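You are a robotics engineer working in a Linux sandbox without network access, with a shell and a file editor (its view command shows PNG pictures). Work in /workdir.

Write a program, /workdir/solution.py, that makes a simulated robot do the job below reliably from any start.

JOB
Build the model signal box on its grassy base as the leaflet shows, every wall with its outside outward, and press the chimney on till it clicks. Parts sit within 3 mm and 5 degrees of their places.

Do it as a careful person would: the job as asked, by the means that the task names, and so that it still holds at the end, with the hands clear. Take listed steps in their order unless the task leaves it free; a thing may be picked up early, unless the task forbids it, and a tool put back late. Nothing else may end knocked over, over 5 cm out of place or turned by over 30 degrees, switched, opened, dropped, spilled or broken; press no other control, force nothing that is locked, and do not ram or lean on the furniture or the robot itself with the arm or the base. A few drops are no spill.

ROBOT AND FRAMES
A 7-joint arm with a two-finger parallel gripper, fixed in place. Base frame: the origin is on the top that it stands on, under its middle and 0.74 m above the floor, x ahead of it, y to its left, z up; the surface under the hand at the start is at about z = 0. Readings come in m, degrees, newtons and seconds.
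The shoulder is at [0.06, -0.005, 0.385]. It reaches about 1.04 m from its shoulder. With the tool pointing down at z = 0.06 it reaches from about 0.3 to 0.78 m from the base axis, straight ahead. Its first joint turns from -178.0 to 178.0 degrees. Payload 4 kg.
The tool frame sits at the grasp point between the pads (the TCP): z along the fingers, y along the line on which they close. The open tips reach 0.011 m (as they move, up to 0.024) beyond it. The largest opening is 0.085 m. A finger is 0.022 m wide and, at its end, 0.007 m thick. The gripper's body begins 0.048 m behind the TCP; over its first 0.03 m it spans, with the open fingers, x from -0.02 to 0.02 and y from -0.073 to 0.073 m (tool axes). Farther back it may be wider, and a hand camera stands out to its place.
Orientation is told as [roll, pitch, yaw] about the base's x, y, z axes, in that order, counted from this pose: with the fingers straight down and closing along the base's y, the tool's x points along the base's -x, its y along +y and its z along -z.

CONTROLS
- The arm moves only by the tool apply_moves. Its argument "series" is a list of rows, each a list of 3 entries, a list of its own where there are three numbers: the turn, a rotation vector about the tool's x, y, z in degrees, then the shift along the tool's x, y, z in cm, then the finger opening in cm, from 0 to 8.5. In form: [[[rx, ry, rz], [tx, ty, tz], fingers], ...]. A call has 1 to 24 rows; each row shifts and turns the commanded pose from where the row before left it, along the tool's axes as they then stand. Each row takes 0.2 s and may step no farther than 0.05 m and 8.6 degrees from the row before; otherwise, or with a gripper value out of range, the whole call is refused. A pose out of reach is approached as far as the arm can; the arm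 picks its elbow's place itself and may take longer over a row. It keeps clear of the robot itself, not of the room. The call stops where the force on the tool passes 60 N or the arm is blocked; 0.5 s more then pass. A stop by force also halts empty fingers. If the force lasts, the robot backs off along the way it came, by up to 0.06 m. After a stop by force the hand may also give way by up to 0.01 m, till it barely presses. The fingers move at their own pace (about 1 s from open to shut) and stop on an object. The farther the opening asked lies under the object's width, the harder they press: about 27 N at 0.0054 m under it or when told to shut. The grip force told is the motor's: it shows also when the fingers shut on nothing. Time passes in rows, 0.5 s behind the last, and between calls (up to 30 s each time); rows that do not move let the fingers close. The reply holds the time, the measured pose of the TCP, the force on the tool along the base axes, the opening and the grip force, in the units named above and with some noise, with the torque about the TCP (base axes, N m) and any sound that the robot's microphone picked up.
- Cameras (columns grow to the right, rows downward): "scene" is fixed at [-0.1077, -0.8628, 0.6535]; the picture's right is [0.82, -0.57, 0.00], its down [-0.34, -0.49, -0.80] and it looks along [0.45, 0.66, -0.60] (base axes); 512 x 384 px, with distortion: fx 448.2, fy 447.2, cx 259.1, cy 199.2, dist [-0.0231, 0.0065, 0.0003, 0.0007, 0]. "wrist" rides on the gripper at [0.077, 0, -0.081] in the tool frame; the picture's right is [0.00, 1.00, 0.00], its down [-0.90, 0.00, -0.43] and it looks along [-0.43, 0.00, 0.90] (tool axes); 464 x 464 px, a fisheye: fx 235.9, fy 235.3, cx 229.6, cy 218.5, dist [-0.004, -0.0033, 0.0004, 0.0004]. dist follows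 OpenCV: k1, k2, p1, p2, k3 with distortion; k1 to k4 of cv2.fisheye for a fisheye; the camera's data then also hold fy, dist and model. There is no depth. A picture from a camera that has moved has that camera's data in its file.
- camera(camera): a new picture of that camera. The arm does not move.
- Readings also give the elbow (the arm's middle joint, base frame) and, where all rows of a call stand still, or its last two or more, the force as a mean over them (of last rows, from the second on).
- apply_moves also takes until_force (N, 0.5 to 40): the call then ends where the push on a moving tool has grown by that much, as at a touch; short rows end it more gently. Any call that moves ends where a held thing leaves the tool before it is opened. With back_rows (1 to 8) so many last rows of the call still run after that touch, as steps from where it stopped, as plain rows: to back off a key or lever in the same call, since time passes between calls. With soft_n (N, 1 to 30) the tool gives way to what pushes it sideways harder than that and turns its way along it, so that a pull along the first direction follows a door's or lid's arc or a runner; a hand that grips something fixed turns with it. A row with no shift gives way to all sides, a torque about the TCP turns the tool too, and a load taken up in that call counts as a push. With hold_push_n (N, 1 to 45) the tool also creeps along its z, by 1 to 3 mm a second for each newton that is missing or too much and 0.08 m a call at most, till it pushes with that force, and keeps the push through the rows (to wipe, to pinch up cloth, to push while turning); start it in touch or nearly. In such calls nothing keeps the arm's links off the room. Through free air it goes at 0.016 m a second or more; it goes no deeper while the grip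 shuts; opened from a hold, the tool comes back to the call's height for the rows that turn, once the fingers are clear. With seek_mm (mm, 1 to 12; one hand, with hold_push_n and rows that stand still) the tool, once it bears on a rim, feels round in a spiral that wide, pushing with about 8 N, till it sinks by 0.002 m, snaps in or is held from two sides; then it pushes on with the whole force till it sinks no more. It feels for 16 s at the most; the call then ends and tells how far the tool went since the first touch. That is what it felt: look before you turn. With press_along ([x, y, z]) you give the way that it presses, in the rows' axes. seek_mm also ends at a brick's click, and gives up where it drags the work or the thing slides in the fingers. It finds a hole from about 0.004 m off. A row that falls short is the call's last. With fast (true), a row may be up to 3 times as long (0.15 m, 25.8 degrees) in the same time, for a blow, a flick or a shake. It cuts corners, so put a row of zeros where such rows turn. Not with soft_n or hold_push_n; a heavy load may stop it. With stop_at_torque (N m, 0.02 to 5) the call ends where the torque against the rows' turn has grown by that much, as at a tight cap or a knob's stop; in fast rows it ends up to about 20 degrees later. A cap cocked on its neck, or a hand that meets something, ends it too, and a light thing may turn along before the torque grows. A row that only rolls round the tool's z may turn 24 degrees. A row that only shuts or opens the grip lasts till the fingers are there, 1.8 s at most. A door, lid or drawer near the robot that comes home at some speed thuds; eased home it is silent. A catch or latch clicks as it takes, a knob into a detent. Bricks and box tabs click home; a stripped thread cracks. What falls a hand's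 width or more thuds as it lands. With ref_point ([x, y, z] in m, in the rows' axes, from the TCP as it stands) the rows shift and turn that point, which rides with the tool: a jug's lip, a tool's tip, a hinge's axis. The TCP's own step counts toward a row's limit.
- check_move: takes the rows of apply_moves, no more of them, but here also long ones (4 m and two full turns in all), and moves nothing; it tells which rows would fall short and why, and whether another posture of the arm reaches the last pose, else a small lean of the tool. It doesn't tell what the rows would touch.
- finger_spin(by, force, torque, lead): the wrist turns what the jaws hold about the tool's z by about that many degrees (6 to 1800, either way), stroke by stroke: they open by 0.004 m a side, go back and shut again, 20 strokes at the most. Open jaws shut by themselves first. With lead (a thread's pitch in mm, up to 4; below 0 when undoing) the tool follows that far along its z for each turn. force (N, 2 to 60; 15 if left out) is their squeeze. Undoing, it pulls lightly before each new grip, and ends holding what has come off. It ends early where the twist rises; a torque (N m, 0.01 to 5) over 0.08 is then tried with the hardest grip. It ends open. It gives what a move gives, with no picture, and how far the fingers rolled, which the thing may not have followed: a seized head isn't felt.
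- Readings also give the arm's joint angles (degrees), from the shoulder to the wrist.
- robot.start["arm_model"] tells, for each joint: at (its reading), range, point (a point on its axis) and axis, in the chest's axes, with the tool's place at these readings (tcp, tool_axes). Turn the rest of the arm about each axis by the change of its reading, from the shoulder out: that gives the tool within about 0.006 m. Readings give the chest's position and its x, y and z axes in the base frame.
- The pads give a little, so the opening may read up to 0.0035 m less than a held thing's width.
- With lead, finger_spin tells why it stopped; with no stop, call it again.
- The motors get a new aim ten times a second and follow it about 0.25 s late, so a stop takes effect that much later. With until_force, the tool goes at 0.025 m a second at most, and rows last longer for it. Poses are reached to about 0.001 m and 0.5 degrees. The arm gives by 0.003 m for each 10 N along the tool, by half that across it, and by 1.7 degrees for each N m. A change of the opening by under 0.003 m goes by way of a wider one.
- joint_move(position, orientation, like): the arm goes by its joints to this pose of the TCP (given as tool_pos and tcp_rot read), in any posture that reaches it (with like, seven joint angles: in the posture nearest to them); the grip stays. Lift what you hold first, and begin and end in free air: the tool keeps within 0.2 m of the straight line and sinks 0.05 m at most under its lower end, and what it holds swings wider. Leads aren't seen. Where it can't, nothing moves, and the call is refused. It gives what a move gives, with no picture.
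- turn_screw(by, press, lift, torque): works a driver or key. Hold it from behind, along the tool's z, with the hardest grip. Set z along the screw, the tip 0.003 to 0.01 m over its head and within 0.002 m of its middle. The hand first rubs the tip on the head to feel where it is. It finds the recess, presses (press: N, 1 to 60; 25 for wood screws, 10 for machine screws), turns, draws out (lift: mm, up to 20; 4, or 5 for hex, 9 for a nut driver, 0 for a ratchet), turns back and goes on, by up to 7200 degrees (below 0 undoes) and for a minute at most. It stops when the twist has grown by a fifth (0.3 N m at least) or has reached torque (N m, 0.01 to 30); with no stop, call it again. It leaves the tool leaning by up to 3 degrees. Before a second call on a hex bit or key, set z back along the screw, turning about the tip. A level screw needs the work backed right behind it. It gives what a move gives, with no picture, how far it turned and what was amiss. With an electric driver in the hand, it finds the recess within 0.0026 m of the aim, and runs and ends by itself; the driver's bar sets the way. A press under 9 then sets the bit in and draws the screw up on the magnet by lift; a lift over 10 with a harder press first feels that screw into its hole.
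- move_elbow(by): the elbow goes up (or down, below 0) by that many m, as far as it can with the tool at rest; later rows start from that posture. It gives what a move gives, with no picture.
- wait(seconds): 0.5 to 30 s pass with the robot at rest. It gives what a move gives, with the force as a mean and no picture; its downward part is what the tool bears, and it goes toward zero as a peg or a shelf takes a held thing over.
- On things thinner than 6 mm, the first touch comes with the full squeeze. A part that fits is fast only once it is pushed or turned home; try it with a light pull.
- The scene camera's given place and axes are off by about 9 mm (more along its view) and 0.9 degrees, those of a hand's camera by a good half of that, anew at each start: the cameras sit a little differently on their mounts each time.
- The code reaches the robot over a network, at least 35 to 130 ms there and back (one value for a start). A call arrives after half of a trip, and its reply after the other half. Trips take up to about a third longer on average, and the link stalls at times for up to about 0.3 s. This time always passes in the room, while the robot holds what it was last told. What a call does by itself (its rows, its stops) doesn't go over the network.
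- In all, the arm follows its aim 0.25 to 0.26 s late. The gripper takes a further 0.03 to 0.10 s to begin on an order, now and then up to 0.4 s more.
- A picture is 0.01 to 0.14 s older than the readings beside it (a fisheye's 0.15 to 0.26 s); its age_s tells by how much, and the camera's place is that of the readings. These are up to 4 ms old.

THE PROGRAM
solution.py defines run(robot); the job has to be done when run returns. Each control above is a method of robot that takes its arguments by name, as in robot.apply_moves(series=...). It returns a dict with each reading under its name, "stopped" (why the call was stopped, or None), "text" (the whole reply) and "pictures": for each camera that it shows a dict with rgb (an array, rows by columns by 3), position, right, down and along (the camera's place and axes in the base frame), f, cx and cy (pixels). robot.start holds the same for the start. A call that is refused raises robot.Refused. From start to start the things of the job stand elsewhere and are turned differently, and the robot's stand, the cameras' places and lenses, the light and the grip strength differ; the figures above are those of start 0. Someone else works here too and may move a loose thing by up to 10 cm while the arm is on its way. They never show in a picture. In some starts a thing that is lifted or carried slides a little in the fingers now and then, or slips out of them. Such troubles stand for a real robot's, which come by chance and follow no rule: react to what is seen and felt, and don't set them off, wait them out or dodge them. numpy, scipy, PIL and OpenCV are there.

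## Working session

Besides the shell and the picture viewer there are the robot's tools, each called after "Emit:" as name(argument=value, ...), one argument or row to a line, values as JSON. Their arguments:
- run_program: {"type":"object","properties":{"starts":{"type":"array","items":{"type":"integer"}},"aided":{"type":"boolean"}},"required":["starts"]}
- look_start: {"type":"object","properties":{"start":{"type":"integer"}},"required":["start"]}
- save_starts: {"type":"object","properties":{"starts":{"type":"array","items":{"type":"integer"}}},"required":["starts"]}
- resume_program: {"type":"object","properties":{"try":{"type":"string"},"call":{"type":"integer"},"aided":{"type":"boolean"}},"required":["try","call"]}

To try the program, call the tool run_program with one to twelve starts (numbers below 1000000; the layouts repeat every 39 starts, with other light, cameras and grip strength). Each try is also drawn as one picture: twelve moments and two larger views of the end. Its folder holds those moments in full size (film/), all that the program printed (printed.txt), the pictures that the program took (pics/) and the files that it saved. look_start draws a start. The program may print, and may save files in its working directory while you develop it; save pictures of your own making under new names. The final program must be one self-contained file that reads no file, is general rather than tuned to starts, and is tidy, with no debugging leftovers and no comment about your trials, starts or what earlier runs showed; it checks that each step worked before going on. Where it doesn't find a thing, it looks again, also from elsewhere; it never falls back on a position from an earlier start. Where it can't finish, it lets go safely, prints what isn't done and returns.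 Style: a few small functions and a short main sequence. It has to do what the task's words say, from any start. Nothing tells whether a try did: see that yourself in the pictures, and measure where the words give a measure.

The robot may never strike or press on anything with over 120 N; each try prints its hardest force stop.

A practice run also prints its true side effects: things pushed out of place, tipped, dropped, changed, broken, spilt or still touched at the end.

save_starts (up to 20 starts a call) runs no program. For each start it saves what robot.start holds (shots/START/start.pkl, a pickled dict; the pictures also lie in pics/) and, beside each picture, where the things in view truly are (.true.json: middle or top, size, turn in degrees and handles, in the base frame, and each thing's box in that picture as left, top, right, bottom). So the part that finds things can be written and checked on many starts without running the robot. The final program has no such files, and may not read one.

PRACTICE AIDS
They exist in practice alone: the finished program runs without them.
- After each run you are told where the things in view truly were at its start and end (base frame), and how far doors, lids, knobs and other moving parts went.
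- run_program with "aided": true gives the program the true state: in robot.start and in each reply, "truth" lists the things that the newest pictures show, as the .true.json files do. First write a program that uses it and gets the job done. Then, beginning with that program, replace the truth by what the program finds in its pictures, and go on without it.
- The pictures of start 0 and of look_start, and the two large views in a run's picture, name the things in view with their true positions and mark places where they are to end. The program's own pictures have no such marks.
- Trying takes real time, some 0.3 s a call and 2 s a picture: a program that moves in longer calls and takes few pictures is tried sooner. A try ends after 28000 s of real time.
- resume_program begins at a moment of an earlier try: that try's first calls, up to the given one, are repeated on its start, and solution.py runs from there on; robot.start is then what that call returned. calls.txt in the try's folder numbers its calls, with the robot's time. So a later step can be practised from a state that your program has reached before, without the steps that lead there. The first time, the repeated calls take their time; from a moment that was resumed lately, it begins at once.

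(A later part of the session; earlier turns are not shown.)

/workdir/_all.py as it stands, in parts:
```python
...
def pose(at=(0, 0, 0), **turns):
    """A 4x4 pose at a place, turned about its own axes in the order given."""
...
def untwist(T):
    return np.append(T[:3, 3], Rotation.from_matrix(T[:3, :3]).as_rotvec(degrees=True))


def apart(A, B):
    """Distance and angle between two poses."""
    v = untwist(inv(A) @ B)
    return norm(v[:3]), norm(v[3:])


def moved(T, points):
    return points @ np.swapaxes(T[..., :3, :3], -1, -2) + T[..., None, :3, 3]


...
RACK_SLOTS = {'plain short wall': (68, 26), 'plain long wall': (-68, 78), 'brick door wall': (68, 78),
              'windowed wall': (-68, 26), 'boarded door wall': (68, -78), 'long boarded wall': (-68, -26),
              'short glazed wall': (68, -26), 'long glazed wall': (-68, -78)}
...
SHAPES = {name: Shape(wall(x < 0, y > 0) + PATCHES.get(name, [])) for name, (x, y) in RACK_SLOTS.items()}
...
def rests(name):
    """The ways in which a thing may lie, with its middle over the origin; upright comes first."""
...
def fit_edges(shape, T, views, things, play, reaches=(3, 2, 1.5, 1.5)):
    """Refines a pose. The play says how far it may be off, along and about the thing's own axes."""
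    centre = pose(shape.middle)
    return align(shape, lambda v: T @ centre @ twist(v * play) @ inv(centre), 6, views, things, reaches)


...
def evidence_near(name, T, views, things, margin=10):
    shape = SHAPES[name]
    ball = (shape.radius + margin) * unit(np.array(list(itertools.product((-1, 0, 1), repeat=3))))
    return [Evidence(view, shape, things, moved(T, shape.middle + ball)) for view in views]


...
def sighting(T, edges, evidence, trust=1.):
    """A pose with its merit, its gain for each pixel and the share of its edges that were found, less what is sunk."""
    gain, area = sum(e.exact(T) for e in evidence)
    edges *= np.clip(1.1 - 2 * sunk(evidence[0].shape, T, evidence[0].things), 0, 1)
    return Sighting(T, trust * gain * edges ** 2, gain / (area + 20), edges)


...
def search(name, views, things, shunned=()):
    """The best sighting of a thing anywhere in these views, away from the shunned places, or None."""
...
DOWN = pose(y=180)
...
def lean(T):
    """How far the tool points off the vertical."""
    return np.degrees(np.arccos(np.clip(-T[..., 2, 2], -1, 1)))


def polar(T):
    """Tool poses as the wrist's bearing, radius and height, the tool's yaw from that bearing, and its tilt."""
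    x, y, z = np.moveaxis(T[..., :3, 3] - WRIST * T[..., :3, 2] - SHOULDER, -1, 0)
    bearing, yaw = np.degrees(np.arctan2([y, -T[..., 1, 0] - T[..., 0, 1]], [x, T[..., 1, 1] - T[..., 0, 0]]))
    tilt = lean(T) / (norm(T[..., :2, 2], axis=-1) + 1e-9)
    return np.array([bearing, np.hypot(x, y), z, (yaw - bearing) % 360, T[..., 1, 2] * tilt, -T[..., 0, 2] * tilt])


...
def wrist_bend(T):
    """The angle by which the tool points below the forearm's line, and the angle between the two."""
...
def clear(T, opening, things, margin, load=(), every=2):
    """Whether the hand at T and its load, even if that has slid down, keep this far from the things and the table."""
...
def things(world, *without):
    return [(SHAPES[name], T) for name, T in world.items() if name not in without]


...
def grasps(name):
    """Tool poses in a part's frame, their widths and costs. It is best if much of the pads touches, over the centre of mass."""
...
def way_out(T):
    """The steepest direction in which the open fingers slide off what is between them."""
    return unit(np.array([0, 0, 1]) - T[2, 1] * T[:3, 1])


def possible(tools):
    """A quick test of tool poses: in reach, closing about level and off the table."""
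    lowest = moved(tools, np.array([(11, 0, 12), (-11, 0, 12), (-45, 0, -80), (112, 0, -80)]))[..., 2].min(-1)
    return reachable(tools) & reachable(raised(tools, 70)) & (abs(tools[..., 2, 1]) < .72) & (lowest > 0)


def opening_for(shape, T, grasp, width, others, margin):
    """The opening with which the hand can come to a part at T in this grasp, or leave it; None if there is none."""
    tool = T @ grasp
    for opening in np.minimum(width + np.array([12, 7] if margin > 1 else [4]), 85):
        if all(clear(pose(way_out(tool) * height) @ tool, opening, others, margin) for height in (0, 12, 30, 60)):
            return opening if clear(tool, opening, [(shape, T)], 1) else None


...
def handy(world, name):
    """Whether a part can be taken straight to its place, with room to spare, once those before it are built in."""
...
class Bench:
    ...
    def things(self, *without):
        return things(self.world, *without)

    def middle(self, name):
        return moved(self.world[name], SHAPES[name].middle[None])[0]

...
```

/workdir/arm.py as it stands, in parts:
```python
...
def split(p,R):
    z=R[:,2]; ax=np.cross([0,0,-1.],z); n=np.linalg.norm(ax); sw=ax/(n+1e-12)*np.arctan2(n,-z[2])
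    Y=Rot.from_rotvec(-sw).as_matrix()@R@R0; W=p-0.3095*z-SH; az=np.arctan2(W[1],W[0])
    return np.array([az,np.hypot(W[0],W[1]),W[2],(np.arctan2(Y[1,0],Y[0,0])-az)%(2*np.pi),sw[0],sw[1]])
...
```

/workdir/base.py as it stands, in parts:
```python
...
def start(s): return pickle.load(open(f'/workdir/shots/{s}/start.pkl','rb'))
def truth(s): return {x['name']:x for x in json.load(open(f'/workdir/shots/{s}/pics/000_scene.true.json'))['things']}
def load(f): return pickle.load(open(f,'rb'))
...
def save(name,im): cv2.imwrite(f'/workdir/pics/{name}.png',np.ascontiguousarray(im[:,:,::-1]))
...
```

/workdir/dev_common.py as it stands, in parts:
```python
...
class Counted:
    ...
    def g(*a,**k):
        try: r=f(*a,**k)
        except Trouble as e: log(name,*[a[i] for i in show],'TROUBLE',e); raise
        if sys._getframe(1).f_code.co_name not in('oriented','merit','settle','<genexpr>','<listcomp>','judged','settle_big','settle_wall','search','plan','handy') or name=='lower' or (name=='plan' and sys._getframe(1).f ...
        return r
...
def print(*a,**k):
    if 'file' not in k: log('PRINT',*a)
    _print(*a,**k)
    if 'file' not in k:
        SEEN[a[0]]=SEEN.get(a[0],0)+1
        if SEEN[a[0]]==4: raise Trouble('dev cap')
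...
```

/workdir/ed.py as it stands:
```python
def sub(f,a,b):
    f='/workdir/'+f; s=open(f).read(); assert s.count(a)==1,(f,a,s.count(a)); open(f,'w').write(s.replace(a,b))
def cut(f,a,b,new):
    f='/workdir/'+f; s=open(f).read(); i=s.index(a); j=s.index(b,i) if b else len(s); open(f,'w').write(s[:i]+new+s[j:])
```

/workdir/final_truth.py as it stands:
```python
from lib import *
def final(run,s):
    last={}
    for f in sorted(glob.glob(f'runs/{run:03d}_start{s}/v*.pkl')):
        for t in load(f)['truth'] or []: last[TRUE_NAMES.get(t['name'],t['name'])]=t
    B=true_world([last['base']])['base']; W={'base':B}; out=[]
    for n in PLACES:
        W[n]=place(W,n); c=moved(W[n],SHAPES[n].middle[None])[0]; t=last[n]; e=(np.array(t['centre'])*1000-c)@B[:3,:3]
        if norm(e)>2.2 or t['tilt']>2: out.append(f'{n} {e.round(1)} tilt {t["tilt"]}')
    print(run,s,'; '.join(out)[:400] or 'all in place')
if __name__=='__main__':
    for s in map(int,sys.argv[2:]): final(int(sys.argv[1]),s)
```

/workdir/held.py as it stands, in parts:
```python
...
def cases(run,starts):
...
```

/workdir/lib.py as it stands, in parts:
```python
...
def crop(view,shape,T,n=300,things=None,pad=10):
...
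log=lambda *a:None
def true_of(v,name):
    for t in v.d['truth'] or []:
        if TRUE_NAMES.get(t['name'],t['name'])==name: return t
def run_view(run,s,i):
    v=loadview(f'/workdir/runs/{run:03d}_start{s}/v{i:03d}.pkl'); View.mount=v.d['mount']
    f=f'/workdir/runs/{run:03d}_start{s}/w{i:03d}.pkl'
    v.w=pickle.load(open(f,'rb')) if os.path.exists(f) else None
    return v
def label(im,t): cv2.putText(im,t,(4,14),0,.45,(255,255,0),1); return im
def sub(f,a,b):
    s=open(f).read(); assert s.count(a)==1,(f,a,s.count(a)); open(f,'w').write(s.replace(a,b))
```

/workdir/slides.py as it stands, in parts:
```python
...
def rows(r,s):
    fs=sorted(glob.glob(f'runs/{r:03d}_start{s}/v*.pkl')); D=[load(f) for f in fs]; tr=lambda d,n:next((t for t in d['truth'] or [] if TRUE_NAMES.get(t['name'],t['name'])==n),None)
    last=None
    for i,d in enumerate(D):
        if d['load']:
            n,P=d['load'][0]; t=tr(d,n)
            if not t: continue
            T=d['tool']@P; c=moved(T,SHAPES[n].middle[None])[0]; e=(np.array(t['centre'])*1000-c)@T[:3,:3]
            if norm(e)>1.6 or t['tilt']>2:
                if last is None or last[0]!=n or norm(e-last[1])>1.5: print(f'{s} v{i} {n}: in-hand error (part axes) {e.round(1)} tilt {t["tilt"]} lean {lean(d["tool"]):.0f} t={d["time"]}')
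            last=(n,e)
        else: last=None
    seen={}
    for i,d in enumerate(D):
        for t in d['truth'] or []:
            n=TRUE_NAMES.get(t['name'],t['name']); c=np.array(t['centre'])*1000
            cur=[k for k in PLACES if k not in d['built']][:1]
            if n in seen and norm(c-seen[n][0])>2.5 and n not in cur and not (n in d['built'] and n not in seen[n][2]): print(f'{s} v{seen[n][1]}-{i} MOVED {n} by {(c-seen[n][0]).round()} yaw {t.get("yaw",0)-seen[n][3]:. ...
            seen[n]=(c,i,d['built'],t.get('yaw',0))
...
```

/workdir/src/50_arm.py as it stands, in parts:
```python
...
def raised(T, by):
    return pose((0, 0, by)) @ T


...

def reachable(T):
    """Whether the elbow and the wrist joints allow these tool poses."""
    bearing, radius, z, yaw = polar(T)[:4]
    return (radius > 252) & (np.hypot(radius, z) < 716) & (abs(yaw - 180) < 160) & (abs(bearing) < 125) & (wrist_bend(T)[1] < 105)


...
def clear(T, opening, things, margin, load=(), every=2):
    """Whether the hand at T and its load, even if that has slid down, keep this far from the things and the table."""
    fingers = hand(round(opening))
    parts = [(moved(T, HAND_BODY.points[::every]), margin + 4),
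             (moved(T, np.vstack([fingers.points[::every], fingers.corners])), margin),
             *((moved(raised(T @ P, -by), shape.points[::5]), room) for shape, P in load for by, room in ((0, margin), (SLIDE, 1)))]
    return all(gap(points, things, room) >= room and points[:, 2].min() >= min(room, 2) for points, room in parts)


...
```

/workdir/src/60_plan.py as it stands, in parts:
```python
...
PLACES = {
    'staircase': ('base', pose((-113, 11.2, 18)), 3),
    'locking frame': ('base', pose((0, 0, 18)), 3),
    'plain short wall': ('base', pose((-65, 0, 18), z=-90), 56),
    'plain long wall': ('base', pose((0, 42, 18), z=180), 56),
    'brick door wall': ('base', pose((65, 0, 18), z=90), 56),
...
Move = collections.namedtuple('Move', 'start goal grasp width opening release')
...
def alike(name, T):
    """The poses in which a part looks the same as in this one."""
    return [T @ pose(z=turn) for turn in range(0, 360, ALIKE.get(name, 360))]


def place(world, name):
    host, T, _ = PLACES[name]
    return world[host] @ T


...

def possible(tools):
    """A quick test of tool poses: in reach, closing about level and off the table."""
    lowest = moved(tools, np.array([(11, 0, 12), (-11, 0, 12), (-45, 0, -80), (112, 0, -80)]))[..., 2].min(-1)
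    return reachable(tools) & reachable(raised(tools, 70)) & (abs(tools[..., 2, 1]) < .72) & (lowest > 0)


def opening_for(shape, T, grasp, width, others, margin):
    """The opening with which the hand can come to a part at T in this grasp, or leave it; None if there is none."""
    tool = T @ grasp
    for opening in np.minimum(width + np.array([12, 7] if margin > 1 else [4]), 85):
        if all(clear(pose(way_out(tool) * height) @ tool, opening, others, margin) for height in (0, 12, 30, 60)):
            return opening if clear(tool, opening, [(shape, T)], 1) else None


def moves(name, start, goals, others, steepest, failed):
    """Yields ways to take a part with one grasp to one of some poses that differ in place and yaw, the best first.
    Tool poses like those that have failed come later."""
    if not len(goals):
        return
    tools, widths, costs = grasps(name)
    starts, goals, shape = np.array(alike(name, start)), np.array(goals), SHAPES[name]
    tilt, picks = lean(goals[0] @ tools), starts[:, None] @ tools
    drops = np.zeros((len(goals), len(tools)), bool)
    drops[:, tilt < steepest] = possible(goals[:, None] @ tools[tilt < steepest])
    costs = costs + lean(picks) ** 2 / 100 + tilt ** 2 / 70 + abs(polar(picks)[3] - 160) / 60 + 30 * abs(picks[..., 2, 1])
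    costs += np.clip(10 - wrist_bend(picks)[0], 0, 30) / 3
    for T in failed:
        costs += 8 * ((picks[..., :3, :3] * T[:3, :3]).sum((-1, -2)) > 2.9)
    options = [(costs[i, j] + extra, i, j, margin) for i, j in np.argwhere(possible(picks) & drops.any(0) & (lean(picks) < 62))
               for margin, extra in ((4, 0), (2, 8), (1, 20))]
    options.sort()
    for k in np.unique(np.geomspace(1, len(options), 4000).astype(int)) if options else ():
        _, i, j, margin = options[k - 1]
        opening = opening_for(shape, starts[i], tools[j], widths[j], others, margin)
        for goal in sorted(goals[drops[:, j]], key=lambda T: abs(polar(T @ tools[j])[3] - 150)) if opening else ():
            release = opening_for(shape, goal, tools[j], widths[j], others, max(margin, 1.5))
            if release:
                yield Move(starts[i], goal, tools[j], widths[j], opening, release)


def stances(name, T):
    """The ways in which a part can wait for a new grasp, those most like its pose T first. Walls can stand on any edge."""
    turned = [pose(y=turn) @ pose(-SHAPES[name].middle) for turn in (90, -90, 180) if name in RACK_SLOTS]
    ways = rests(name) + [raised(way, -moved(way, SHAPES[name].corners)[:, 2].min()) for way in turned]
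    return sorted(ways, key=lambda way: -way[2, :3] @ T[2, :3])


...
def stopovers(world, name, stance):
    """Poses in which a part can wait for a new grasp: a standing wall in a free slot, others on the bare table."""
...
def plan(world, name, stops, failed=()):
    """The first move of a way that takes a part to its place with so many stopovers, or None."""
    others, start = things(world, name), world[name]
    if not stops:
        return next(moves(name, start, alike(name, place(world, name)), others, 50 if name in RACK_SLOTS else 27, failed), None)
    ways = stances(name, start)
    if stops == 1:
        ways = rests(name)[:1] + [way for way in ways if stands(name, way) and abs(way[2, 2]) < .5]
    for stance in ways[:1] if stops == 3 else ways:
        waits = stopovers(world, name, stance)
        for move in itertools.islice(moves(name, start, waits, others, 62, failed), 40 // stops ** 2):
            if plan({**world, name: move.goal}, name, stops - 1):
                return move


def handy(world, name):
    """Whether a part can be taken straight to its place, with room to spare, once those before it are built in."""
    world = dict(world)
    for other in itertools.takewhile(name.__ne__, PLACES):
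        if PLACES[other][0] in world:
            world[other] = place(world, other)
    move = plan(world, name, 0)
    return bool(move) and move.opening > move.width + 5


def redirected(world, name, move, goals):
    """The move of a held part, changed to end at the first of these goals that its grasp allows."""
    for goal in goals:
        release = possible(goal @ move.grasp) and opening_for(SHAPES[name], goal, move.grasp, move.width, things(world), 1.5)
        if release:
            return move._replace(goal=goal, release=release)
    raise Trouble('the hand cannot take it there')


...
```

View /workdir/pics/a.png

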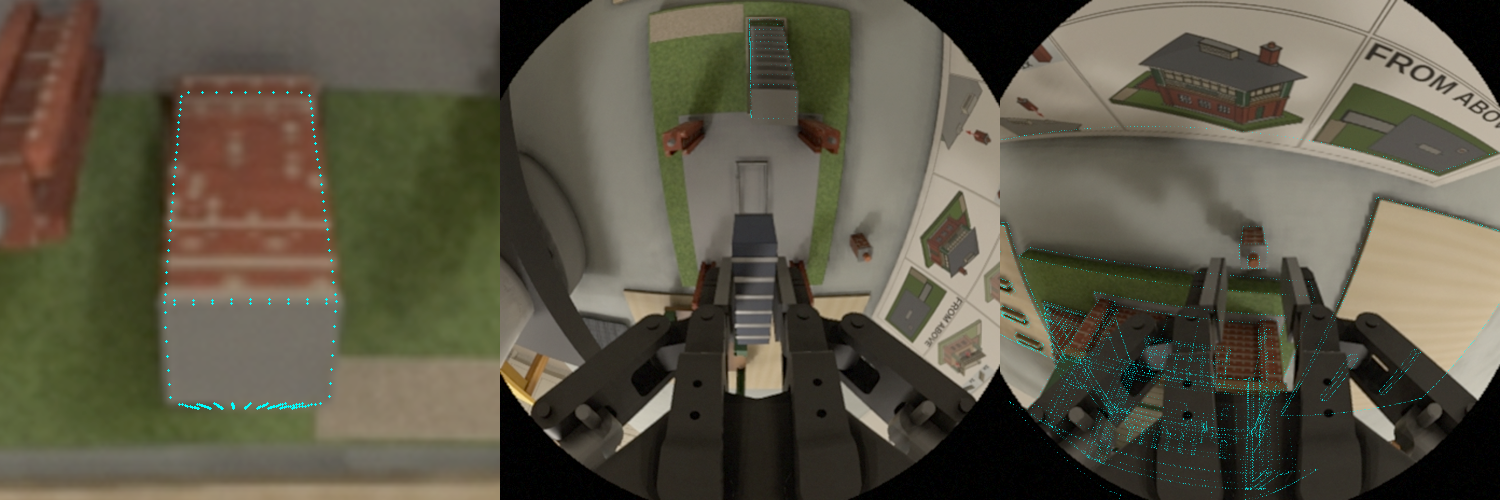

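```bash
cd /workdir
grep -v "slide\|fit_edges" runs/024_start17/log.txt | sed -n '1,24p' | cut -c1-190; echo; grep -A12 "===== .* lever" runs/024_start17/log.txt | tail -13 | cut -c1-190; echo; grep -A8 "===== .* locking" runs/024_start34/log.txt | cut -c1-190
```

```text
[18 v5] room_corner -> [680. 800.   0.   0.   0.   0.]
[18 v5] search base -> S(c2.89 e0.41 [299.94  42.34   0.    -0.    -0.   -90.16])
[18 v5] search leaflet -> S(c1.17 e0.42 [583.75  84.57   0.     0.     0.   -88.16])
[30 v9] calibrate -> ([294.82  44.36   0.    -0.    -0.   -90.05], 0.77)
[30 v9] search leaflet -> S(c1.16 e0.43 [574.55  78.99   0.     0.     0.   -88.74])
[30 v9] search full rack -> S(c3.07 e0.78 [284.82 368.16   0.    -0.    -0.   -90.03])
[30 v9] search floor -> S(c3.28 e0.78 [ 304.01 -174.97   12.06   -0.58    3.72  -34.35])
[30 v9] search roof -> S(c3.55 e0.80 [ 532.77 -293.99    0.      0.     -0.     88.55])
[30 v9] search board -> S(c3.50 e0.81 [ 288.04 -226.7     0.     -0.     -0.    -94.3 ])
[30 v9] search staircase -> S(c1.77 e0.67 [412.97   6.17   0.    -0.    -0.    85.54])
[30 v9] search locking frame -> S(c1.54 e0.87 [ 163.88 -226.93    6.      0.     -0.   -133.22])
[30 v9] search lever frame -> S(c2.18 e0.76 [139.92 -96.44   5.47  -4.03 -10.48  29.04])
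[30 v9] search chimney -> S(c1.87 e0.78 [ 359.17 -410.54    0.     -0.      0.     39.4 ])
[30 v9] search stove -> S(c2.63 e0.74 [423.06 -78.56   0.     0.     0.   -51.28])
[30 v9] ===== 0 set_aside stove time 44.10 cpu 86
[30 v9] handy stove -> True
[30 v9] ===== 0 set_aside lever frame time 44.10 cpu 89
[30 v9] handy lever frame -> False
[33 v10] settle lever frame -> S(c3.08 e0.54 [139.92 -96.36   5.35  -3.62 -10.14  29.9 ])
[33 v10] handy lever frame -> False
[33 v10] ===== 0 set_aside chimney time 76.10 cpu 92
[33 v10] handy chimney -> True
[33 v10] ===== 0 build_in staircase time 76.10 cpu 92
[36 v11] settle staircase -> S(c2.97 e0.69 [412.32   5.85   0.    -0.    -0.    85.39])

[439 v69] ===== 8 build_in lever frame time 669.00 cpu 135
[443 v70] settle lever frame -> S(c3.29 e0.54 [139.62 -96.34   5.36  -4.33 -10.31  30.24])
[443 v70] plan lever frame 0 -> None
[443 v70] plan lever frame 1 -> None
[443 v70] plan lever frame 2 -> None
[443 v70] plan lever frame 3 -> None
[443 v70] PRINT lever frame: there is no way to take it
[463 v76] slide base -> ([295.25  44.4    0.     0.     0.   -89.99], 0.75)
[463 v76] slide leaflet -> ([573.65  81.13   0.     0.     0.   -88.84], 0.46)
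[463 v76] slide rack -> ([284.7  368.85   0.     0.     0.   -89.93], 0.57)
[463 v76] slide roof -> ([ 533.33 -293.52    0.      0.     -0.     88.63], 0.78)
[463 v76] slide board -> ([ 288.26 -226.3     0.     -0.     -0.    -94.2 ], 0.80)
[463 v76] slide lever frame -> ([139.86 -96.59   5.36  -4.42 -10.27  29.31], 0.68)

[64 v13] ===== 1 build_in locking frame time 115.90 cpu 79
[68 v14] settle locking frame -> S(c2.04 e0.59 [ 267.74 -603.07    9.1    -8.08  123.4  -123.4 ])
[68 v14] plan locking frame 0 -> None
[68 v14] plan locking frame 1 -> None
[68 v14] plan locking frame 2 -> None
[68 v14] plan locking frame 3 -> None
[68 v14] PRINT locking frame: there is no way to take it
[88 v20] slide base -> ([ 293.86 -216.5     0.     -0.     -0.    -91.7 ], 0.73)
[88 v20] slide leaflet -> ([ 569.42 -170.4     0.     -0.     -0.    -90.1 ], 0.50)
```

```bash
cd /workdir && cat > topmap.py <<'E'
from lib import *
def topmap(W,extra=(),n=700,lo=(-100,-750),span=1400):
    im=np.full((n,n*8//14,3),255,np.uint8); k=n/span
    def px(P): return np.c_[(P[:,0]-lo[0])*k,n-(P[:,1]-lo[1])*k].astype(np.int32)
    for name,T in list(W.items())+list(extra):
        if name=='room': continue
        S=SHAPES[name] if isinstance(name,str) else name; h=cv2.convexHull(px(moved(T,S.corners)))
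        cv2.polylines(im,[h],True,(0,0,0) if isinstance(name,str) else (255,0,0),1)
        if isinstance(name,str) and name not in RACK_SLOTS: cv2.putText(im,name[:5],tuple(h[:,0].mean(0).astype(int)),0,.35,(0,0,200),1)
    return im
if __name__=='__main__':
    ims=[]
    for a in sys.argv[1:]:
        r,s,i,n=a.split(':'); r,s=int(r),int(s); i=int(i) if i else len(glob.glob(f'runs/{r:03d}_start{s}/v*.pkl'))-2
        v=run_view(r,s,i); W=v.d['world']; n=[k for k in SHAPES if k.startswith(n)][0]; print(a,i,untwist(W[n]),true_of(v,n))
        ims.append(np.vstack([label(topmap(W),a),crop(v,SHAPES[n],W[n],400,pad=50)]))
    save('a',np.hstack(ims))
E
python topmap.py 24:17::lever 24:34::lock 24:36::boarded
```

```text
24:17::lever 91 [138.29 -96.61   4.85  -1.39  -9.16  29.57] {'name': 'lever frame', 'centre': [0.137, -0.097, 0.019], 'size': [0.06, 0.014, 0.027], 'yaw': 30.0, 'tilt': 11, 'foot_top_z': [0.0, 0.038]}
24:34::lock 35 [ 266.94 -603.62    9.1    89.85    6.06    6.06] {'name': 'locking frame', 'centre': [0.269, -0.616, 0.009], 'size': [0.07, 0.018, 0.026], 'yaw': 8.0, 'tilt': 90, 'foot_top_z': [0.0, 0.018]}
24:36::boarded 135 [191.53  56.98   9.23  65.42 -86.71 -80.68] {'name': 'boarded door wall', 'centre': [0.168, 0.065, 0.007], 'size': [0.076, 0.005, 0.05], 'yaw': -108.0, 'tilt': 96, 'foot_top_z': [0.0, 0.013]}
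```

View /workdir/pics/a.png

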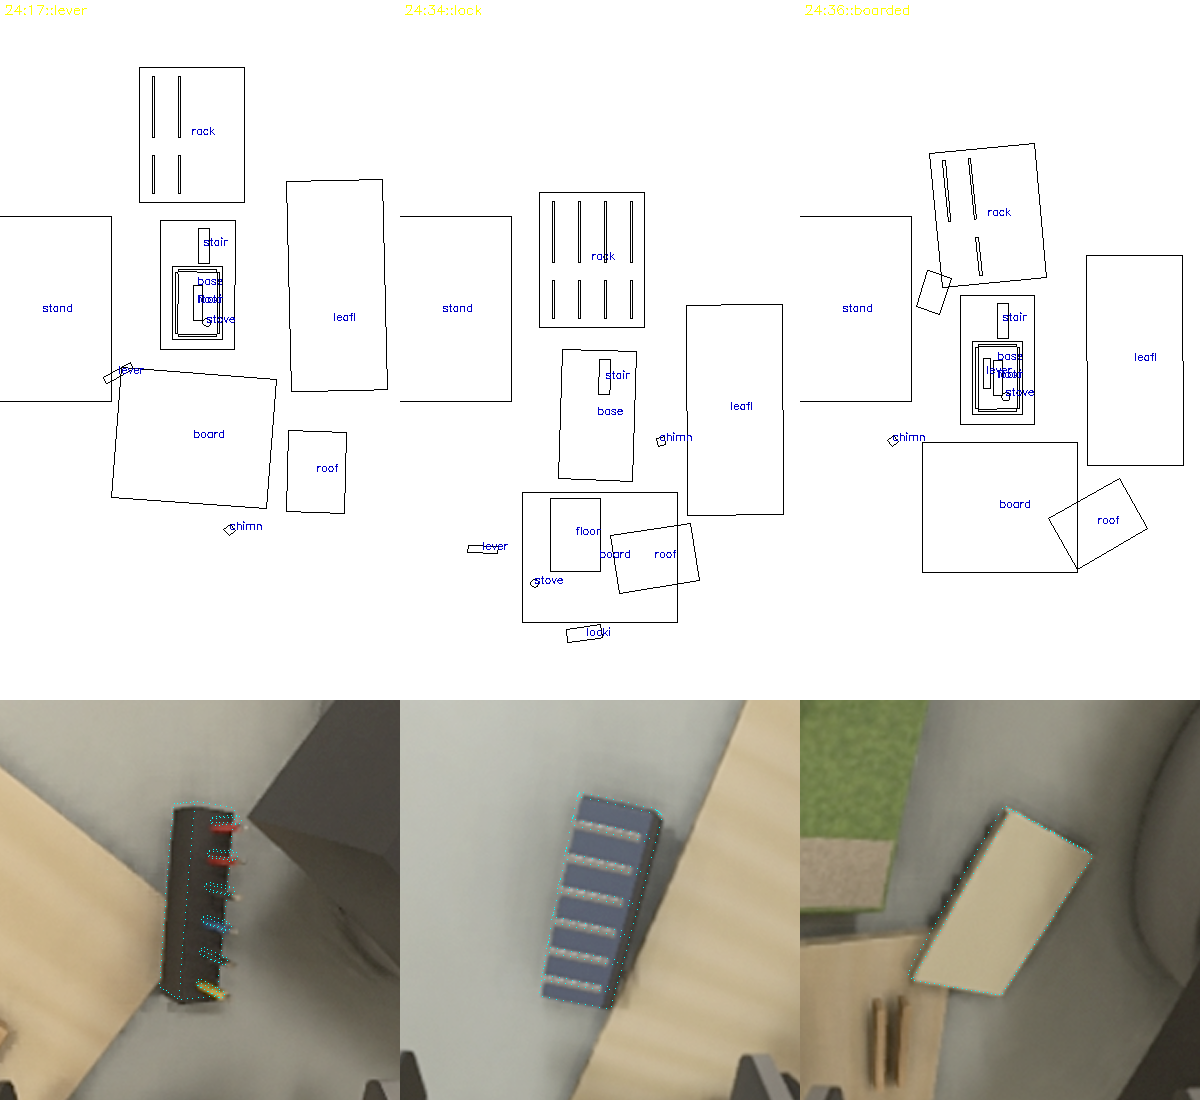

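```bash
cd /workdir && cat > why.py <<'E'
from lib import *
def why(W,n):
    tools,widths,costs=grasps(n); S=SHAPES[n]; T=W[n]; P=T@tools
    b,r,z,yaw=polar(P)[:4]; lowest=moved(P,np.array([(11,0,12),(-11,0,12),(-45,0,-80),(112,0,-80)]))[...,2].min(-1)
    ok=np.ones(len(P),bool)
    for k,m in dict(lean=lean(P)<62,level=abs(P[:,2,1])<.72,radius=r>252,far=np.hypot(r,z+70)<716,yaw=abs(yaw-180)<160,bend=wrist_bend(P)[1]<105,lowest=lowest>0,poss=possible(P)).items():
        ok&=m; print(k,ok.sum(),end=' | ')
    print('lean',np.unique(lean(P[ok]).round()),'widths',np.unique(widths[ok]))
    C=collections.Counter()
    for j in np.flatnonzero(ok)[::max(1,ok.sum()//150)]:
        o=min(85,widths[j]+4); hit=[k for k in W if k!=n and not all(clear(pose(way_out(P[j])*h)@P[j],o,[(SHAPES[k],W[k])],1) for h in (0,12,30,60))]
        if not clear(P[j],o,[],1): hit=['table']
        if not clear(P[j],o,[(S,T)],1) and hit!=['table']: hit.append('self')
        C[(round(lean(P[j])/10)*10,round(widths[j]),*hit)]+=1
    print(sorted(C.items()))
if __name__=='__main__':
  for a in sys.argv[1:]:
    r,s,i,n=a.split(':'); v=run_view(int(r),int(s),int(i)); W=v.d['world']; n=[k for k in SHAPES if k.startswith(n)][0]; print(a); why(W,n)
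E
python why.py 24:17:11:lever 24:34:35:lock 24:36:135:boarded
```

```text
24:17:11:lever
lean 5074 | level 5074 | radius 1514 | far 1514 | yaw 779 | bend 779 | lowest 341 | poss 317 | lean [25. 31. 37. 40. 43. 46. 49. 51.] widths [13.8 60. ]
[((30, 60, 'stand'), 20), ((30, 60, 'table'), 30), ((40, 14, 'base'), 5), ((40, 14, 'base', 'board'), 3), ((40, 14, 'stand', 'base'), 2), ((40, 14, 'table'), 7), ((40, 60, 'stand'), 12), ((40, 60, 'stand', 'board', 'locking frame'), 4), ((40, 60, 'stand', 'locking frame'), 6), ((40, 60, 'table'), 34), ((50, 14, 'base'), 6), ((50, 14, 'base', 'board'), 2), ((50, 14, 'stand', 'base'), 10), ((50, 14, 'stand', 'base', 'board'), 3), ((50, 14, 'table'), 9), ((50, 60, 'stand', 'board', 'locking frame'), 4), ((50, 60, 'table'), 2)]
24:34:35:lock
lean 2574 | level 2574 | radius 2574 | far 1512 | yaw 756 | bend 756 | lowest 526 | poss 522 | lean [ 0.  6. 12. 18. 24. 30. 36. 42. 48. 54. 60.] widths [70.]
[((0, 70), 11), ((0, 70, 'board'), 3), ((0, 70, 'table'), 4), ((10, 70), 37), ((10, 70, 'board'), 3), ((10, 70, 'table'), 14), ((20, 70), 21), ((20, 70, 'board'), 6), ((20, 70, 'table'), 3), ((30, 70), 8), ((30, 70, 'board'), 2), ((30, 70, 'table'), 3), ((40, 70), 16), ((40, 70, 'board'), 4), ((40, 70, 'table'), 6), ((50, 70), 12), ((50, 70, 'board'), 2), ((50, 70, 'floor'), 5), ((50, 70, 'table'), 3), ((60, 70, 'floor'), 7), ((60, 70, 'floor', 'board'), 1), ((60, 70, 'table'), 3)]
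24:36:135:boarded
lean 5266 | level 5266 | radius 1686 | far 1686 | yaw 843 | bend 843 | lowest 335 | poss 335 | lean [28. 30. 34. 36. 40. 42. 46.] widths [50. 76.]
[((30, 50, 'stand', 'long glazed wall'), 11), ((30, 50, 'table'), 42), ((30, 76, 'rack', 'staircase'), 7), ((30, 76, 'staircase'), 3), ((30, 76, 'table'), 9), ((40, 50, 'stand', 'long boarded wall', 'long glazed wall'), 2), ((40, 50, 'stand', 'long glazed wall'), 3), ((40, 50, 'stand', 'rack', 'long boarded wall', 'long glazed wall'), 2), ((40, 50, 'stand', 'rack', 'long glazed wall'), 1), ((40, 50, 'table'), 30), ((40, 76, 'base', 'rack', 'short glazed wall', 'staircase', 'plain short wall', 'floor'), 1), ((40, 76, 'base', 'rack', 'staircase'), 5), ((40, 76, 'base', 'rack', 'staircase', 'floor'), 5), ((40, 76, 'base', 'rack', 'staircase', 'plain short wall', 'floor'), 3), ((40, 76, 'base', 'staircase'), 7), ((40, 76, 'base', 'staircase', 'floor'), 3), ((40, 76, 'rack', 'staircase'), 1), ((40, 76, 'staircase'), 1), ((40, 76, 'table'), 20), ((50, 50, 'stand', 'rack', 'long boarded wall', 'long glazed wall'), 4), ((50, 50, 'stand', 'rack', 'long glazed wall'), 1), ((50, 50, 'table'), 7)]
```

```bash
cd /workdir && cat > j7.py <<'E'
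from lib import *
print([ (j['range']) for j in start(0)['arm_model']['joints']] if 'joints' in start(0)['arm_model'] else start(0)['arm_model'])
rows=[]
for f in glob.glob('runs/02[34]_start*/replies.txt'):
    for l in open(f):
        m=re.search(r'tool_pos: \[(.*?)\] \| tcp_rot: \[(.*?)\].*joint angles: \[(.*?)\]',l)
        if m:
            p,r,j=(np.array(x.split(','),float) for x in m.groups()); T=pose(p*1000,z=r[2],y=r[1],x=r[0])@DOWN; rows.append([*polar(T),*wrist_bend(T),*j])
A=np.array(rows); np.save('j7.npy',A); res=(A[:,14]-(A[:,3]-180)+180)%360-180
for lo,hi in ((-50,8),(8,20),(20,35),(35,50),(50,100)):
    m=(A[:,6]>lo)&(A[:,6]<=hi); print(lo,hi,m.sum(),np.percentile(res[m],[0,5,50,95,100]),'j3',np.percentile(A[m,10],[5,50,95]),'maxj7',abs(A[m,14]).max())
for a in ['24:17:11:lever','24:36:135:boarded']:
    r,s,i,n=a.split(':'); v=run_view(int(r),int(s),int(i)); W=v.d['world']; n=[k for k in SHAPES if k.startswith(n)][0]
    tools,widths,costs=grasps(n); P=W[n]@tools; b,r,z,yaw=polar(P)[:4]; lowest=moved(P,np.array([(11,0,12),(-11,0,12),(-45,0,-80),(112,0,-80)]))[...,2].min(-1)
    ok=(lean(P)<62)&(r>252)&(abs(yaw-180)>=160)&(lowest>0); C=collections.Counter()
    for j in np.flatnonzero(ok):
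        if opening_for(SHAPES[n],W[n],tools[j],widths[j],things(W,n),1): C[(round(lean(P[j])),round(widths[j]),round(yaw[j]),round(wrist_bend(P[j])[0]))]+=1
    print(a,ok.sum(),sorted(C.items())[:30])
for s in (17,): print([t for t in truth(s) if 'lever' in t['name'] or 'board' in t['name'] and 'wall' not in t['name']])
E
python j7.py 2>&1 | cut -c1-1200
```

```text
{'at': [-0.88, 32.07, 37.41, 82.17, -19.79, 72.38, -139.96], 'range': [[-175.0, 175.0], [-126.0, 126.0], [-175.0, 175.0], [2.0, 145.0], [-175.0, 175.0], [-117.0, 117.0], [-175.0, 175.0]], 'point': [[0.06, 0.0, -0.1283], [0.0599, -0.0054, 0.0], [0.1715, -0.0135, 0.1783], [0.2866, -0.0102, 0.3545], [0.442, -0.133, 0.2894], [0.5195, -0.1978, 0.2574], [0.5196, -0.1977, 0.09]], 'axis': [[0.0, 0.0, 1.0], [0.0154, 0.9999, 0.0], [-0.5309, 0.0082, -0.8474], [0.527, 0.7863, -0.3226], [-0.7298, 0.6132, 0.3024], [0.6433, 0.7656, 0.0001], [-0.0003, 0.0001, 1.0]], 'slides': [False, False, False, False, False, False, False], 'tcp': [0.5197, -0.1977, -0.0521], 'tool_axes': [[-1.0, 0.0, -0.0003], [0.0, 1.0, -0.0001], [0.0003, -0.0001, -1.0]]}
-50 8 3070 [-139.69 -100.43  -46.54   35.64  127.12] j3 [-55.3  -5.1  51.3] maxj7 175.7
8 20 3073 [-146.66  -81.24  -30.66   56.06  133.86] j3 [-71.62 -11.7   39.1 ] maxj7 175.6
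20 35 3026 [-160.15  -64.2   -16.63   52.87  173.83] j3 [-74.38 -16.2   41.27] maxj7 175.2
35 50 1097 [-71.96 -43.91 -11.75  41.15  52.99] j3 [-59.32 -12.5   47.88] maxj7 167.7
50 100 3079 [-53.34 -36.81  -6.01  12.64  48.3 ] j3 [-73.3 -16.   32.2] maxj7 158.6
24:17:11:lever 681 [((40, 14, 19, 14), 5), ((40, 14, 19, 15), 1), ((40, 14, 20, 12), 3), ((46, 14, 18, 23), 1)]
24:36:135:boarded 593 [((30, 76, 341, 6), 2), ((30, 76, 342, 7), 2), ((30, 76, 342, 9), 3), ((36, 76, 343, 13), 3), ((36, 76, 343, 15), 2), ((36, 76, 343, 16), 2), ((36, 76, 344, 18), 2), ((36, 76, 344, 19), 3), ((42, 76, 344, 23), 2), ((42, 76, 344, 25), 2), ((42, 76, 345, 26), 1), ((42, 76, 345, 27), 1), ((42, 76, 345, 29), 1), ((48, 76, 345, 32), 1), ((48, 76, 346, 34), 1), ((48, 76, 346, 36), 1)]
Traceback (most recent call last):
  File "/workdir/j7.py", line 19, in <module>
    for s in (17,): print([t for t in truth(s) if 'lever' in t['name'] or 'board' in t['name'] and 'wall' not in t['name']])
                                                             ~^^^^^^^^
TypeError: string indices must be integers, not 'str'
```

```bash
cd /workdir && cat test_lying.py test_plan.py; python - <<'E'
from lib import *
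t=truth(17); print(type(t), [ (k,v) for k,v in (t.items() if isinstance(t,dict) else []) if 'lever' in k or 'fitt' in k])
E
```

```text
from test_plan import *
rng=np.random.default_rng(int(sys.argv[1]))
for it in range(int(sys.argv[2])):
    s=rng.integers(39); W=layout(s); n=list(RACK_SLOTS)[rng.integers(8)]
    for k in PLACES:
        if k==n: break
        W[k]=place(W,k)
    while True:
        p=(W['rack'][:3,3]+W['base'][:3,3])/2+np.r_[rng.uniform(-200,200),rng.uniform(-300,300),0]
        T=rested(SHAPES[n],pose(p+(0,0,18),z=rng.uniform(0,360))@rests(n)[rng.integers(1,3)],things(W,n))
        if sunk(SHAPES[n],T,things(W,n))<.01 and gap(moved(T,SHAPES[n].points),things(W,n),0)>-1: break
    W[n]=T; o=f'{s} {n[:14]} at {moved(T,SHAPES[n].middle[None])[0].round()}: '; t=time.time()
    for k in range(5):
        for stops in range(4):
            m=plan(W,n,stops)
            if m: break
        else: o+='!!NO'; break
        o+=f'{stops}: w{m.width:.0f} {lean(m.start@m.grasp):.0f}/{lean(m.goal@m.grasp):.0f} o{m.opening-m.width:.0f}; '; W[n]=m.goal
        if not stops: break
    print(o,round(time.time()-t),flush=True)
from lib import *
View.mount=load('runs/008_start17/v000.pkl')['mount']
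SIDE=int(os.environ.get('SIDE',1))
def layout(s):
    tr={TRUE_NAMES.get(k,k):t for k,t in truth(s).items()}; W=true_world(truth(s).values()); W['base'][2,3]=0
    dy=round((W['plain long wall'][1,3]-236)/50)*50; dx=-50 if s==20 else 0
    W['rack']=W['plain long wall']@pose((68,-78,-6)); W['board']=pose((300+dx,-415+dy,0),z=-90)
    for k,(x,y) in RACK_SLOTS.items(): W[k]=W['rack']@pose((x,y,6))
    W['leaflet']=pose((570+dx,-120+dy,0),z=-90); W['room']=pose((660+dx,590+dy,0)); W['stand']=np.eye(4)
    for k,t in tr.items():
        if k in W and t['tilt']>45:
            R=rests(k)[SIDE]; W[k]=pose((*np.array(t['centre'][:2])*1000,0),z=t['yaw'])@R
        elif k in PLACES and k not in RACK_SLOTS:
            lo=moved(W[k],SHAPES[k].corners)[:,2].min(); W[k]=raised(W[k],max(0,-lo))
    return W
if __name__=='__main__':
  for s in map(int,sys.argv[1:]):
    W=layout(s); o=f'{s}: '; t0=time.time()
    for n in PLACES:
        if n not in W: o+=f'[{n} missing] '; W[n]=place(W,n); continue
        for k in range(4):
            t=time.time()
            try:
                viewpoint(moved(W[n],SHAPES[n].middle[None])[0],140+SHAPES[n].radius/2,things(W),lambda T:0)
                for stops in range(4):
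                    m=plan(W,n,stops)
                    if m: break
                else: raise Trouble('no grasp')
                final=not stops
            except Trouble as e: o+=f'!!{n}: {e} '; W[n]=place(W,n); break
            a,b=lean(m.start@m.grasp),lean(m.goal@m.grasp); t=time.time()-t
            if not final or max(a,b)>20 or t>3 or min(m.opening,m.release)-m.width<7: o+=f"{n[:12]}{'' if final else '*'} {a:.0f}/{b:.0f} o{m.opening-m.width:.0f}/{m.release-m.width:.0f}"+(f' {t:.0f}s' if t>3 else '')+'; '
            W[n]=m.goal
            if final: break
    print(o,round(time.time()-t0),flush=True)
<class 'dict'> [('lever frame', {'name': 'lever frame', 'centre': [0.137, -0.097, 0.019], 'size': [0.06, 0.014, 0.027], 'yaw': 30.0, 'tilt': 11, 'foot_top_z': [0.0, 0.038], 'box': [296, 198, 305, 205]})]
```

```bash
cd /workdir && python - <<'E'
from ed import *
sub('src/50_arm.py','''def reachable(T):
    """Whether the elbow and the wrist joints allow these tool poses."""
    bearing, radius, z, yaw = polar(T)[:4]
    return (radius > 252) & (np.hypot(radius, z) < 716) & (abs(yaw - 180) < 160) &''','''def reachable(T, roll=160):
    """Whether the elbow and the wrist joints allow these tool poses, with the wrist rolled by so much at the most."""
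    bearing, radius, z, yaw = polar(T)[:4]
    return (radius > 252) & (np.hypot(radius, z) < 716) & (abs(yaw - 180) < roll) &''')
cut('src/60_plan.py','def possible','def opening_for','''def strain(tools):
    """A quick rating of tool poses. It is 0 if they are in reach, close about level and are off the table,
    more near the end of the wrist's roll, else infinite."""
    lowest = moved(tools, np.array([(11, 0, 12), (-11, 0, 12), (-45, 0, -80), (112, 0, -80)]))[..., 2].min(-1)
    possible = reachable(tools, 171) & reachable(raised(tools, 70), 171) & (abs(tools[..., 2, 1]) < .72) & (lowest > 0)
    return np.where(possible, 40 * (abs(polar(tools)[3] - 180) > 160), np.inf)


''')
cut('src/60_plan.py','def moves','def stances','''def moves(name, start, goals, others, steepest, failed):
    """Yields a way to take a part with one grasp to each of some poses that differ in place and yaw, the best first.
    Tool poses like those that have failed come later."""
    if not len(goals):
        return
    tools, widths, costs = grasps(name)
    starts, goals, shape = np.array(alike(name, start)), np.array(goals), SHAPES[name]
    tilt, picks = lean(goals[0] @ tools), starts[:, None] @ tools
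    drops = np.full((len(goals), len(tools)), np.inf)
    drops[:, tilt < steepest] = strain(goals[:, None] @ tools[tilt < steepest])
    costs = costs + lean(picks) ** 2 / 100 + tilt ** 2 / 70 + abs(polar(picks)[3] - 160) / 60 + 30 * abs(picks[..., 2, 1])
    costs += np.clip(10 - wrist_bend(picks)[0], 0, 30) / 3 + strain(picks) + drops.min(0)
    for T in failed:
        costs += 8 * ((picks[..., :3, :3] * T[:3, :3]).sum((-1, -2)) > 2.9)
    options = sorted((costs[i, j] + extra, i, j, margin) for i, j in np.argwhere((costs < np.inf) & (lean(picks) < 62))
                     for margin, extra in ((4, 0), (2, 8), (1, 20)))
    for n in np.unique(np.geomspace(1, len(options), 4000).astype(int)) if options else ():
        _, i, j, margin = options[n - 1]
        left = np.flatnonzero(drops[:, j] < np.inf)
        opening = len(left) and opening_for(shape, starts[i], tools[j], widths[j], others, margin)
        for k in left[np.argsort(abs(polar(goals[left] @ tools[j])[3] - 150) + drops[left, j])] if opening else ():
            release = opening_for(shape, goals[k], tools[j], widths[j], others, max(margin, 1.5))
            if release:
                drops[k] = np.inf
                yield Move(starts[i], goals[k], tools[j], widths[j], opening, release)


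''')
sub('src/60_plan.py','''        for move in itertools.islice(moves(name, start, waits, others, 62, failed), 40 // stops ** 2):''','''        for move in moves(name, start, waits, others, 62, failed):''')
sub('src/60_plan.py','release = possible(goal @ move.grasp) and','release = strain(goal @ move.grasp) < np.inf and')
E
cat > test_case.py <<'E'
from lib import *
def chain(W,n):
    W=dict(W); o=''; t=time.time()
    for k in range(5):
        for stops in range(4):
            m=plan(W,n,stops)
            if m: break
        else: o+='!!NO'; break
        o+=f'{stops}: w{m.width:.0f} {lean(m.start@m.grasp):.0f}/{lean(m.goal@m.grasp):.0f} yaw {polar(m.start@m.grasp)[3]:.0f} o{m.opening-m.width:.0f}; '; W[n]=m.goal
        if not stops: break
    return o+f' {time.time()-t:.0f}s'
if __name__=='__main__':
  for a in sys.argv[1:]:
    r,s,i,n=a.split(':'); v=run_view(int(r),int(s),int(i)); W=v.d['world']; n=[k for k in SHAPES if k.startswith(n)][0]
    if PLACES[n][0]=='floor' and 'floor' not in v.d['built']:
        print(a,[ (lean(m.start@m.grasp),m.opening) for m in itertools.islice(moves(n,W[n],stopovers(W,n,rests(n)[0]),things(W,n),62,[]),1)]); continue
    print(a,chain(W,n),flush=True)
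E
python test_case.py 24:17:11:lever 24:17:91:lever 24:34:35:lock 24:36:135:boarded
```

```text
24:17:11:lever [(np.float64(39.593106484864244), np.float64(25.8))]
24:17:91:lever !!NO 4s
24:34:35:lock 2: w70 0/0 yaw 169 o12; 1: w70 30/60 yaw 113 o4; 0: w18 0/0 yaw 253 o12;  11s
24:36:135:boarded 2: w76 30/36 yaw 341 o9; 1: w50 48/42 yaw 279 o12; 0: w5 60/30 yaw 279 o7;  5s
```

```bash
cd /workdir && python - <<'E'
from ed import *
sub('src/60_plan.py','np.minimum(width + np.array([12, 7] if margin > 1 else [4]), 85)','np.minimum(width + np.array([12, 7] if margin > 1 else [12, 7, 4]), 85)')
cut('src/60_plan.py','def handy','def redirected','''def handy(world, name):
    """Whether a part can be taken straight to its place, well clear of the house, once those before it are built in."""
    world, house = dict(world), list(itertools.takewhile(name.__ne__, PLACES))
    for other in house:
        if PLACES[other][0] in world:
            world[other] = place(world, other)
    move = plan(world, name, 0)
    house = [(SHAPES[other], world[other]) for other in house if other in world]
    return bool(move) and move.opening > move.width + 5 and clear(move.start @ move.grasp, move.opening, house, 12)


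''')
sub('src/50_arm.py','HAND_BODY.points[::every]','HAND_BODY.points[::every // 2]')
E
cat > test_snug2.py <<'E'
from lib import *
out=[]
for a in sys.argv[1:]:
    run,s=map(int,a.split(':')); L=open(f'runs/{run:03d}_start{s}/log.txt').read().split('\n')
    for k,l in enumerate(L):
        m=re.match(r'\[\d+ v(\d+)\] seated (.*) ->',l)
        if not m: continue
        i,n=int(m[1]),m[2]; v=run_view(run,s,i); W=v.d['world']; t=true_of(v,n); S=SHAPES[n]
        if not t or norm(np.array(t['centre'])*1000-moved(W[n],S.middle[None])[0])>2.6: continue
        th=things(W,n); ev=evidence_near(n,W[n],[v],th); r=[]
        for sh in [(0,0,0),(3.5,0,-1),(-3.5,0,-1),(0,3.5,-1),(0,-3.5,-1),(0,0,-3)]:
            T0=W[n]@pose(sh); T,e=fit_edges(S,T0,[v],th,(1,1,.2,.5,.2,.7)); g=sighting(T,e,ev); ok=apart(T@pose(S.middle),T0@pose(S.middle))[0]<2
            F,f=fit_edges(S,W[n],[v],th,np.array((2,2,2,3,3,3)))
            r.append((e*ok,g.colours,f))
        out.append(dict(a=a,i=i,n=n,r=np.array(r)))
pickle.dump(out,open(f'snugb_{sys.argv[1]}.pkl','wb'))
E
(python test_snug2.py 24:{1,3,8,10,17,20} 16:{6,7,14,18,19,25} & python test_snug2.py 24:{21,24,31,34,36} 16:{26,27,29,31,33,37}; wait) 2>&1 | tail -5
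cat > snug_eval.py <<'E'
import pickle,glob,numpy as np
np.set_printoptions(suppress=True,linewidth=220,precision=2)
D=sum((pickle.load(open(f,'rb')) for f in glob.glob('snugb_*.pkl')),[])
for n in dict.fromkeys(d['n'] for d in D):
    R=np.array([d['r'] for d in D if d['n']==n])
    print(f'{n:18s}',len(R),'pass>.5',(R[:,:,0]>.5).mean(0),'>.55',(R[:,:,0]>.55).mean(0),'ratio true min',np.sort(R[:,0,0]/R[:,0,2])[:2],'false max',(R[:,1:,0]/R[:,1:,2]).max(0))
E
python snug_eval.py
```

```text
staircase          22 pass>.5 [0.82 0.23 0.14 0.5  0.32 0.55] >.55 [0.68 0.14 0.09 0.41 0.18 0.5 ] ratio true min [0.61 0.77] false max [0.87 0.88 0.93 0.89 0.92]
locking frame      22 pass>.5 [0.95 0.09 0.14 0.14 0.09 0.09] >.55 [0.73 0.   0.05 0.14 0.05 0.  ] ratio true min [0.83 0.87] false max [0.87 0.92 0.92 0.8  0.9 ]
plain short wall   22 pass>.5 [0.91 0.91 0.91 0.   0.64 0.91] >.55 [0.91 0.86 0.86 0.   0.55 0.86] ratio true min [0.91 0.94] false max [1.09 1.09 0.83 1.68 1.2 ]
plain long wall    22 pass>.5 [1.   1.   1.   0.09 0.45 0.95] >.55 [1.   1.   1.   0.05 0.41 0.91] ratio true min [0.74 0.95] false max [1.07 1.05 0.76 1.05 1.07]
brick door wall    21 pass>.5 [1.   0.95 0.9  0.05 0.43 0.95] >.55 [0.95 0.86 0.9  0.   0.38 0.86] ratio true min [0.87 0.93] false max [1.06 1.06 0.7  1.14 1.07]
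windowed wall      19 pass>.5 [0.95 0.89 1.   0.05 0.26 0.89] >.55 [0.84 0.89 0.89 0.05 0.26 0.84] ratio true min [0.57 0.88] false max [1.   1.05 0.75 1.15 1.04]
floor              20 pass>.5 [1.   0.   0.   0.   0.   0.35] >.55 [1.   0.   0.   0.   0.   0.05] ratio true min [0.86 0.93] false max [0.7  0.77 0.62 0.64 0.82]
stove              19 pass>.5 [0.95 0.11 0.   0.   0.   0.79] >.55 [0.68 0.11 0.   0.   0.   0.58] ratio true min [0.71 0.81] false max [0.96 0.58 0.94 0.51 1.04]
lever frame        19 pass>.5 [0.68 0.21 0.05 0.11 0.26 0.47] >.55 [0.63 0.11 0.   0.   0.16 0.32] ratio true min [0.67 0.7 ] false max [1.   1.05 0.95 1.11 1.14]
boarded door wall  17 pass>.5 [0.94 0.94 0.94 0.06 0.24 0.88] >.55 [0.94 0.82 0.94 0.06 0.12 0.82] ratio true min [0.79 0.87] false max [1.19 1.16 1.34 0.93 1.21]
long boarded wall  17 pass>.5 [1.   1.   1.   0.18 0.29 0.94] >.55 [1.   0.94 0.94 0.06 0.24 0.88] ratio true min [0.87 0.89] false max [1.12 1.1  0.83 1.01 1.12]
short glazed wall  17 pass>.5 [0.94 0.94 0.88 0.06 0.12 0.88] >.55 [0.94 0.88 0.88 0.   0.06 0.88] ratio true min [0.73 0.87] false max [1.59 1.35 0.78 1.11 1.74]
long glazed wall   17 pass>.5 [1.   1.   1.   0.06 0.47 0.94] >.55 [1.   0.94 1.   0.   0.29 0.94] ratio true min [0.86 0.91] false max [1.13 1.09 0.82 0.93 1.23]
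roof               18 pass>.5 [1.   0.5  0.72 0.   0.   0.17] >.55 [1.   0.39 0.61 0.   0.   0.  ] ratio true min [0.91 0.92] false max [0.86 0.91 0.71 0.55 0.73]
chimney            17 pass>.5 [0.76 0.12 0.   0.   0.   0.53] >.55 [0.47 0.06 0.   0.   0.   0.47] ratio true min [0.71 0.75] false max [0.83 0.78 0.72 0.72 1.17]
```

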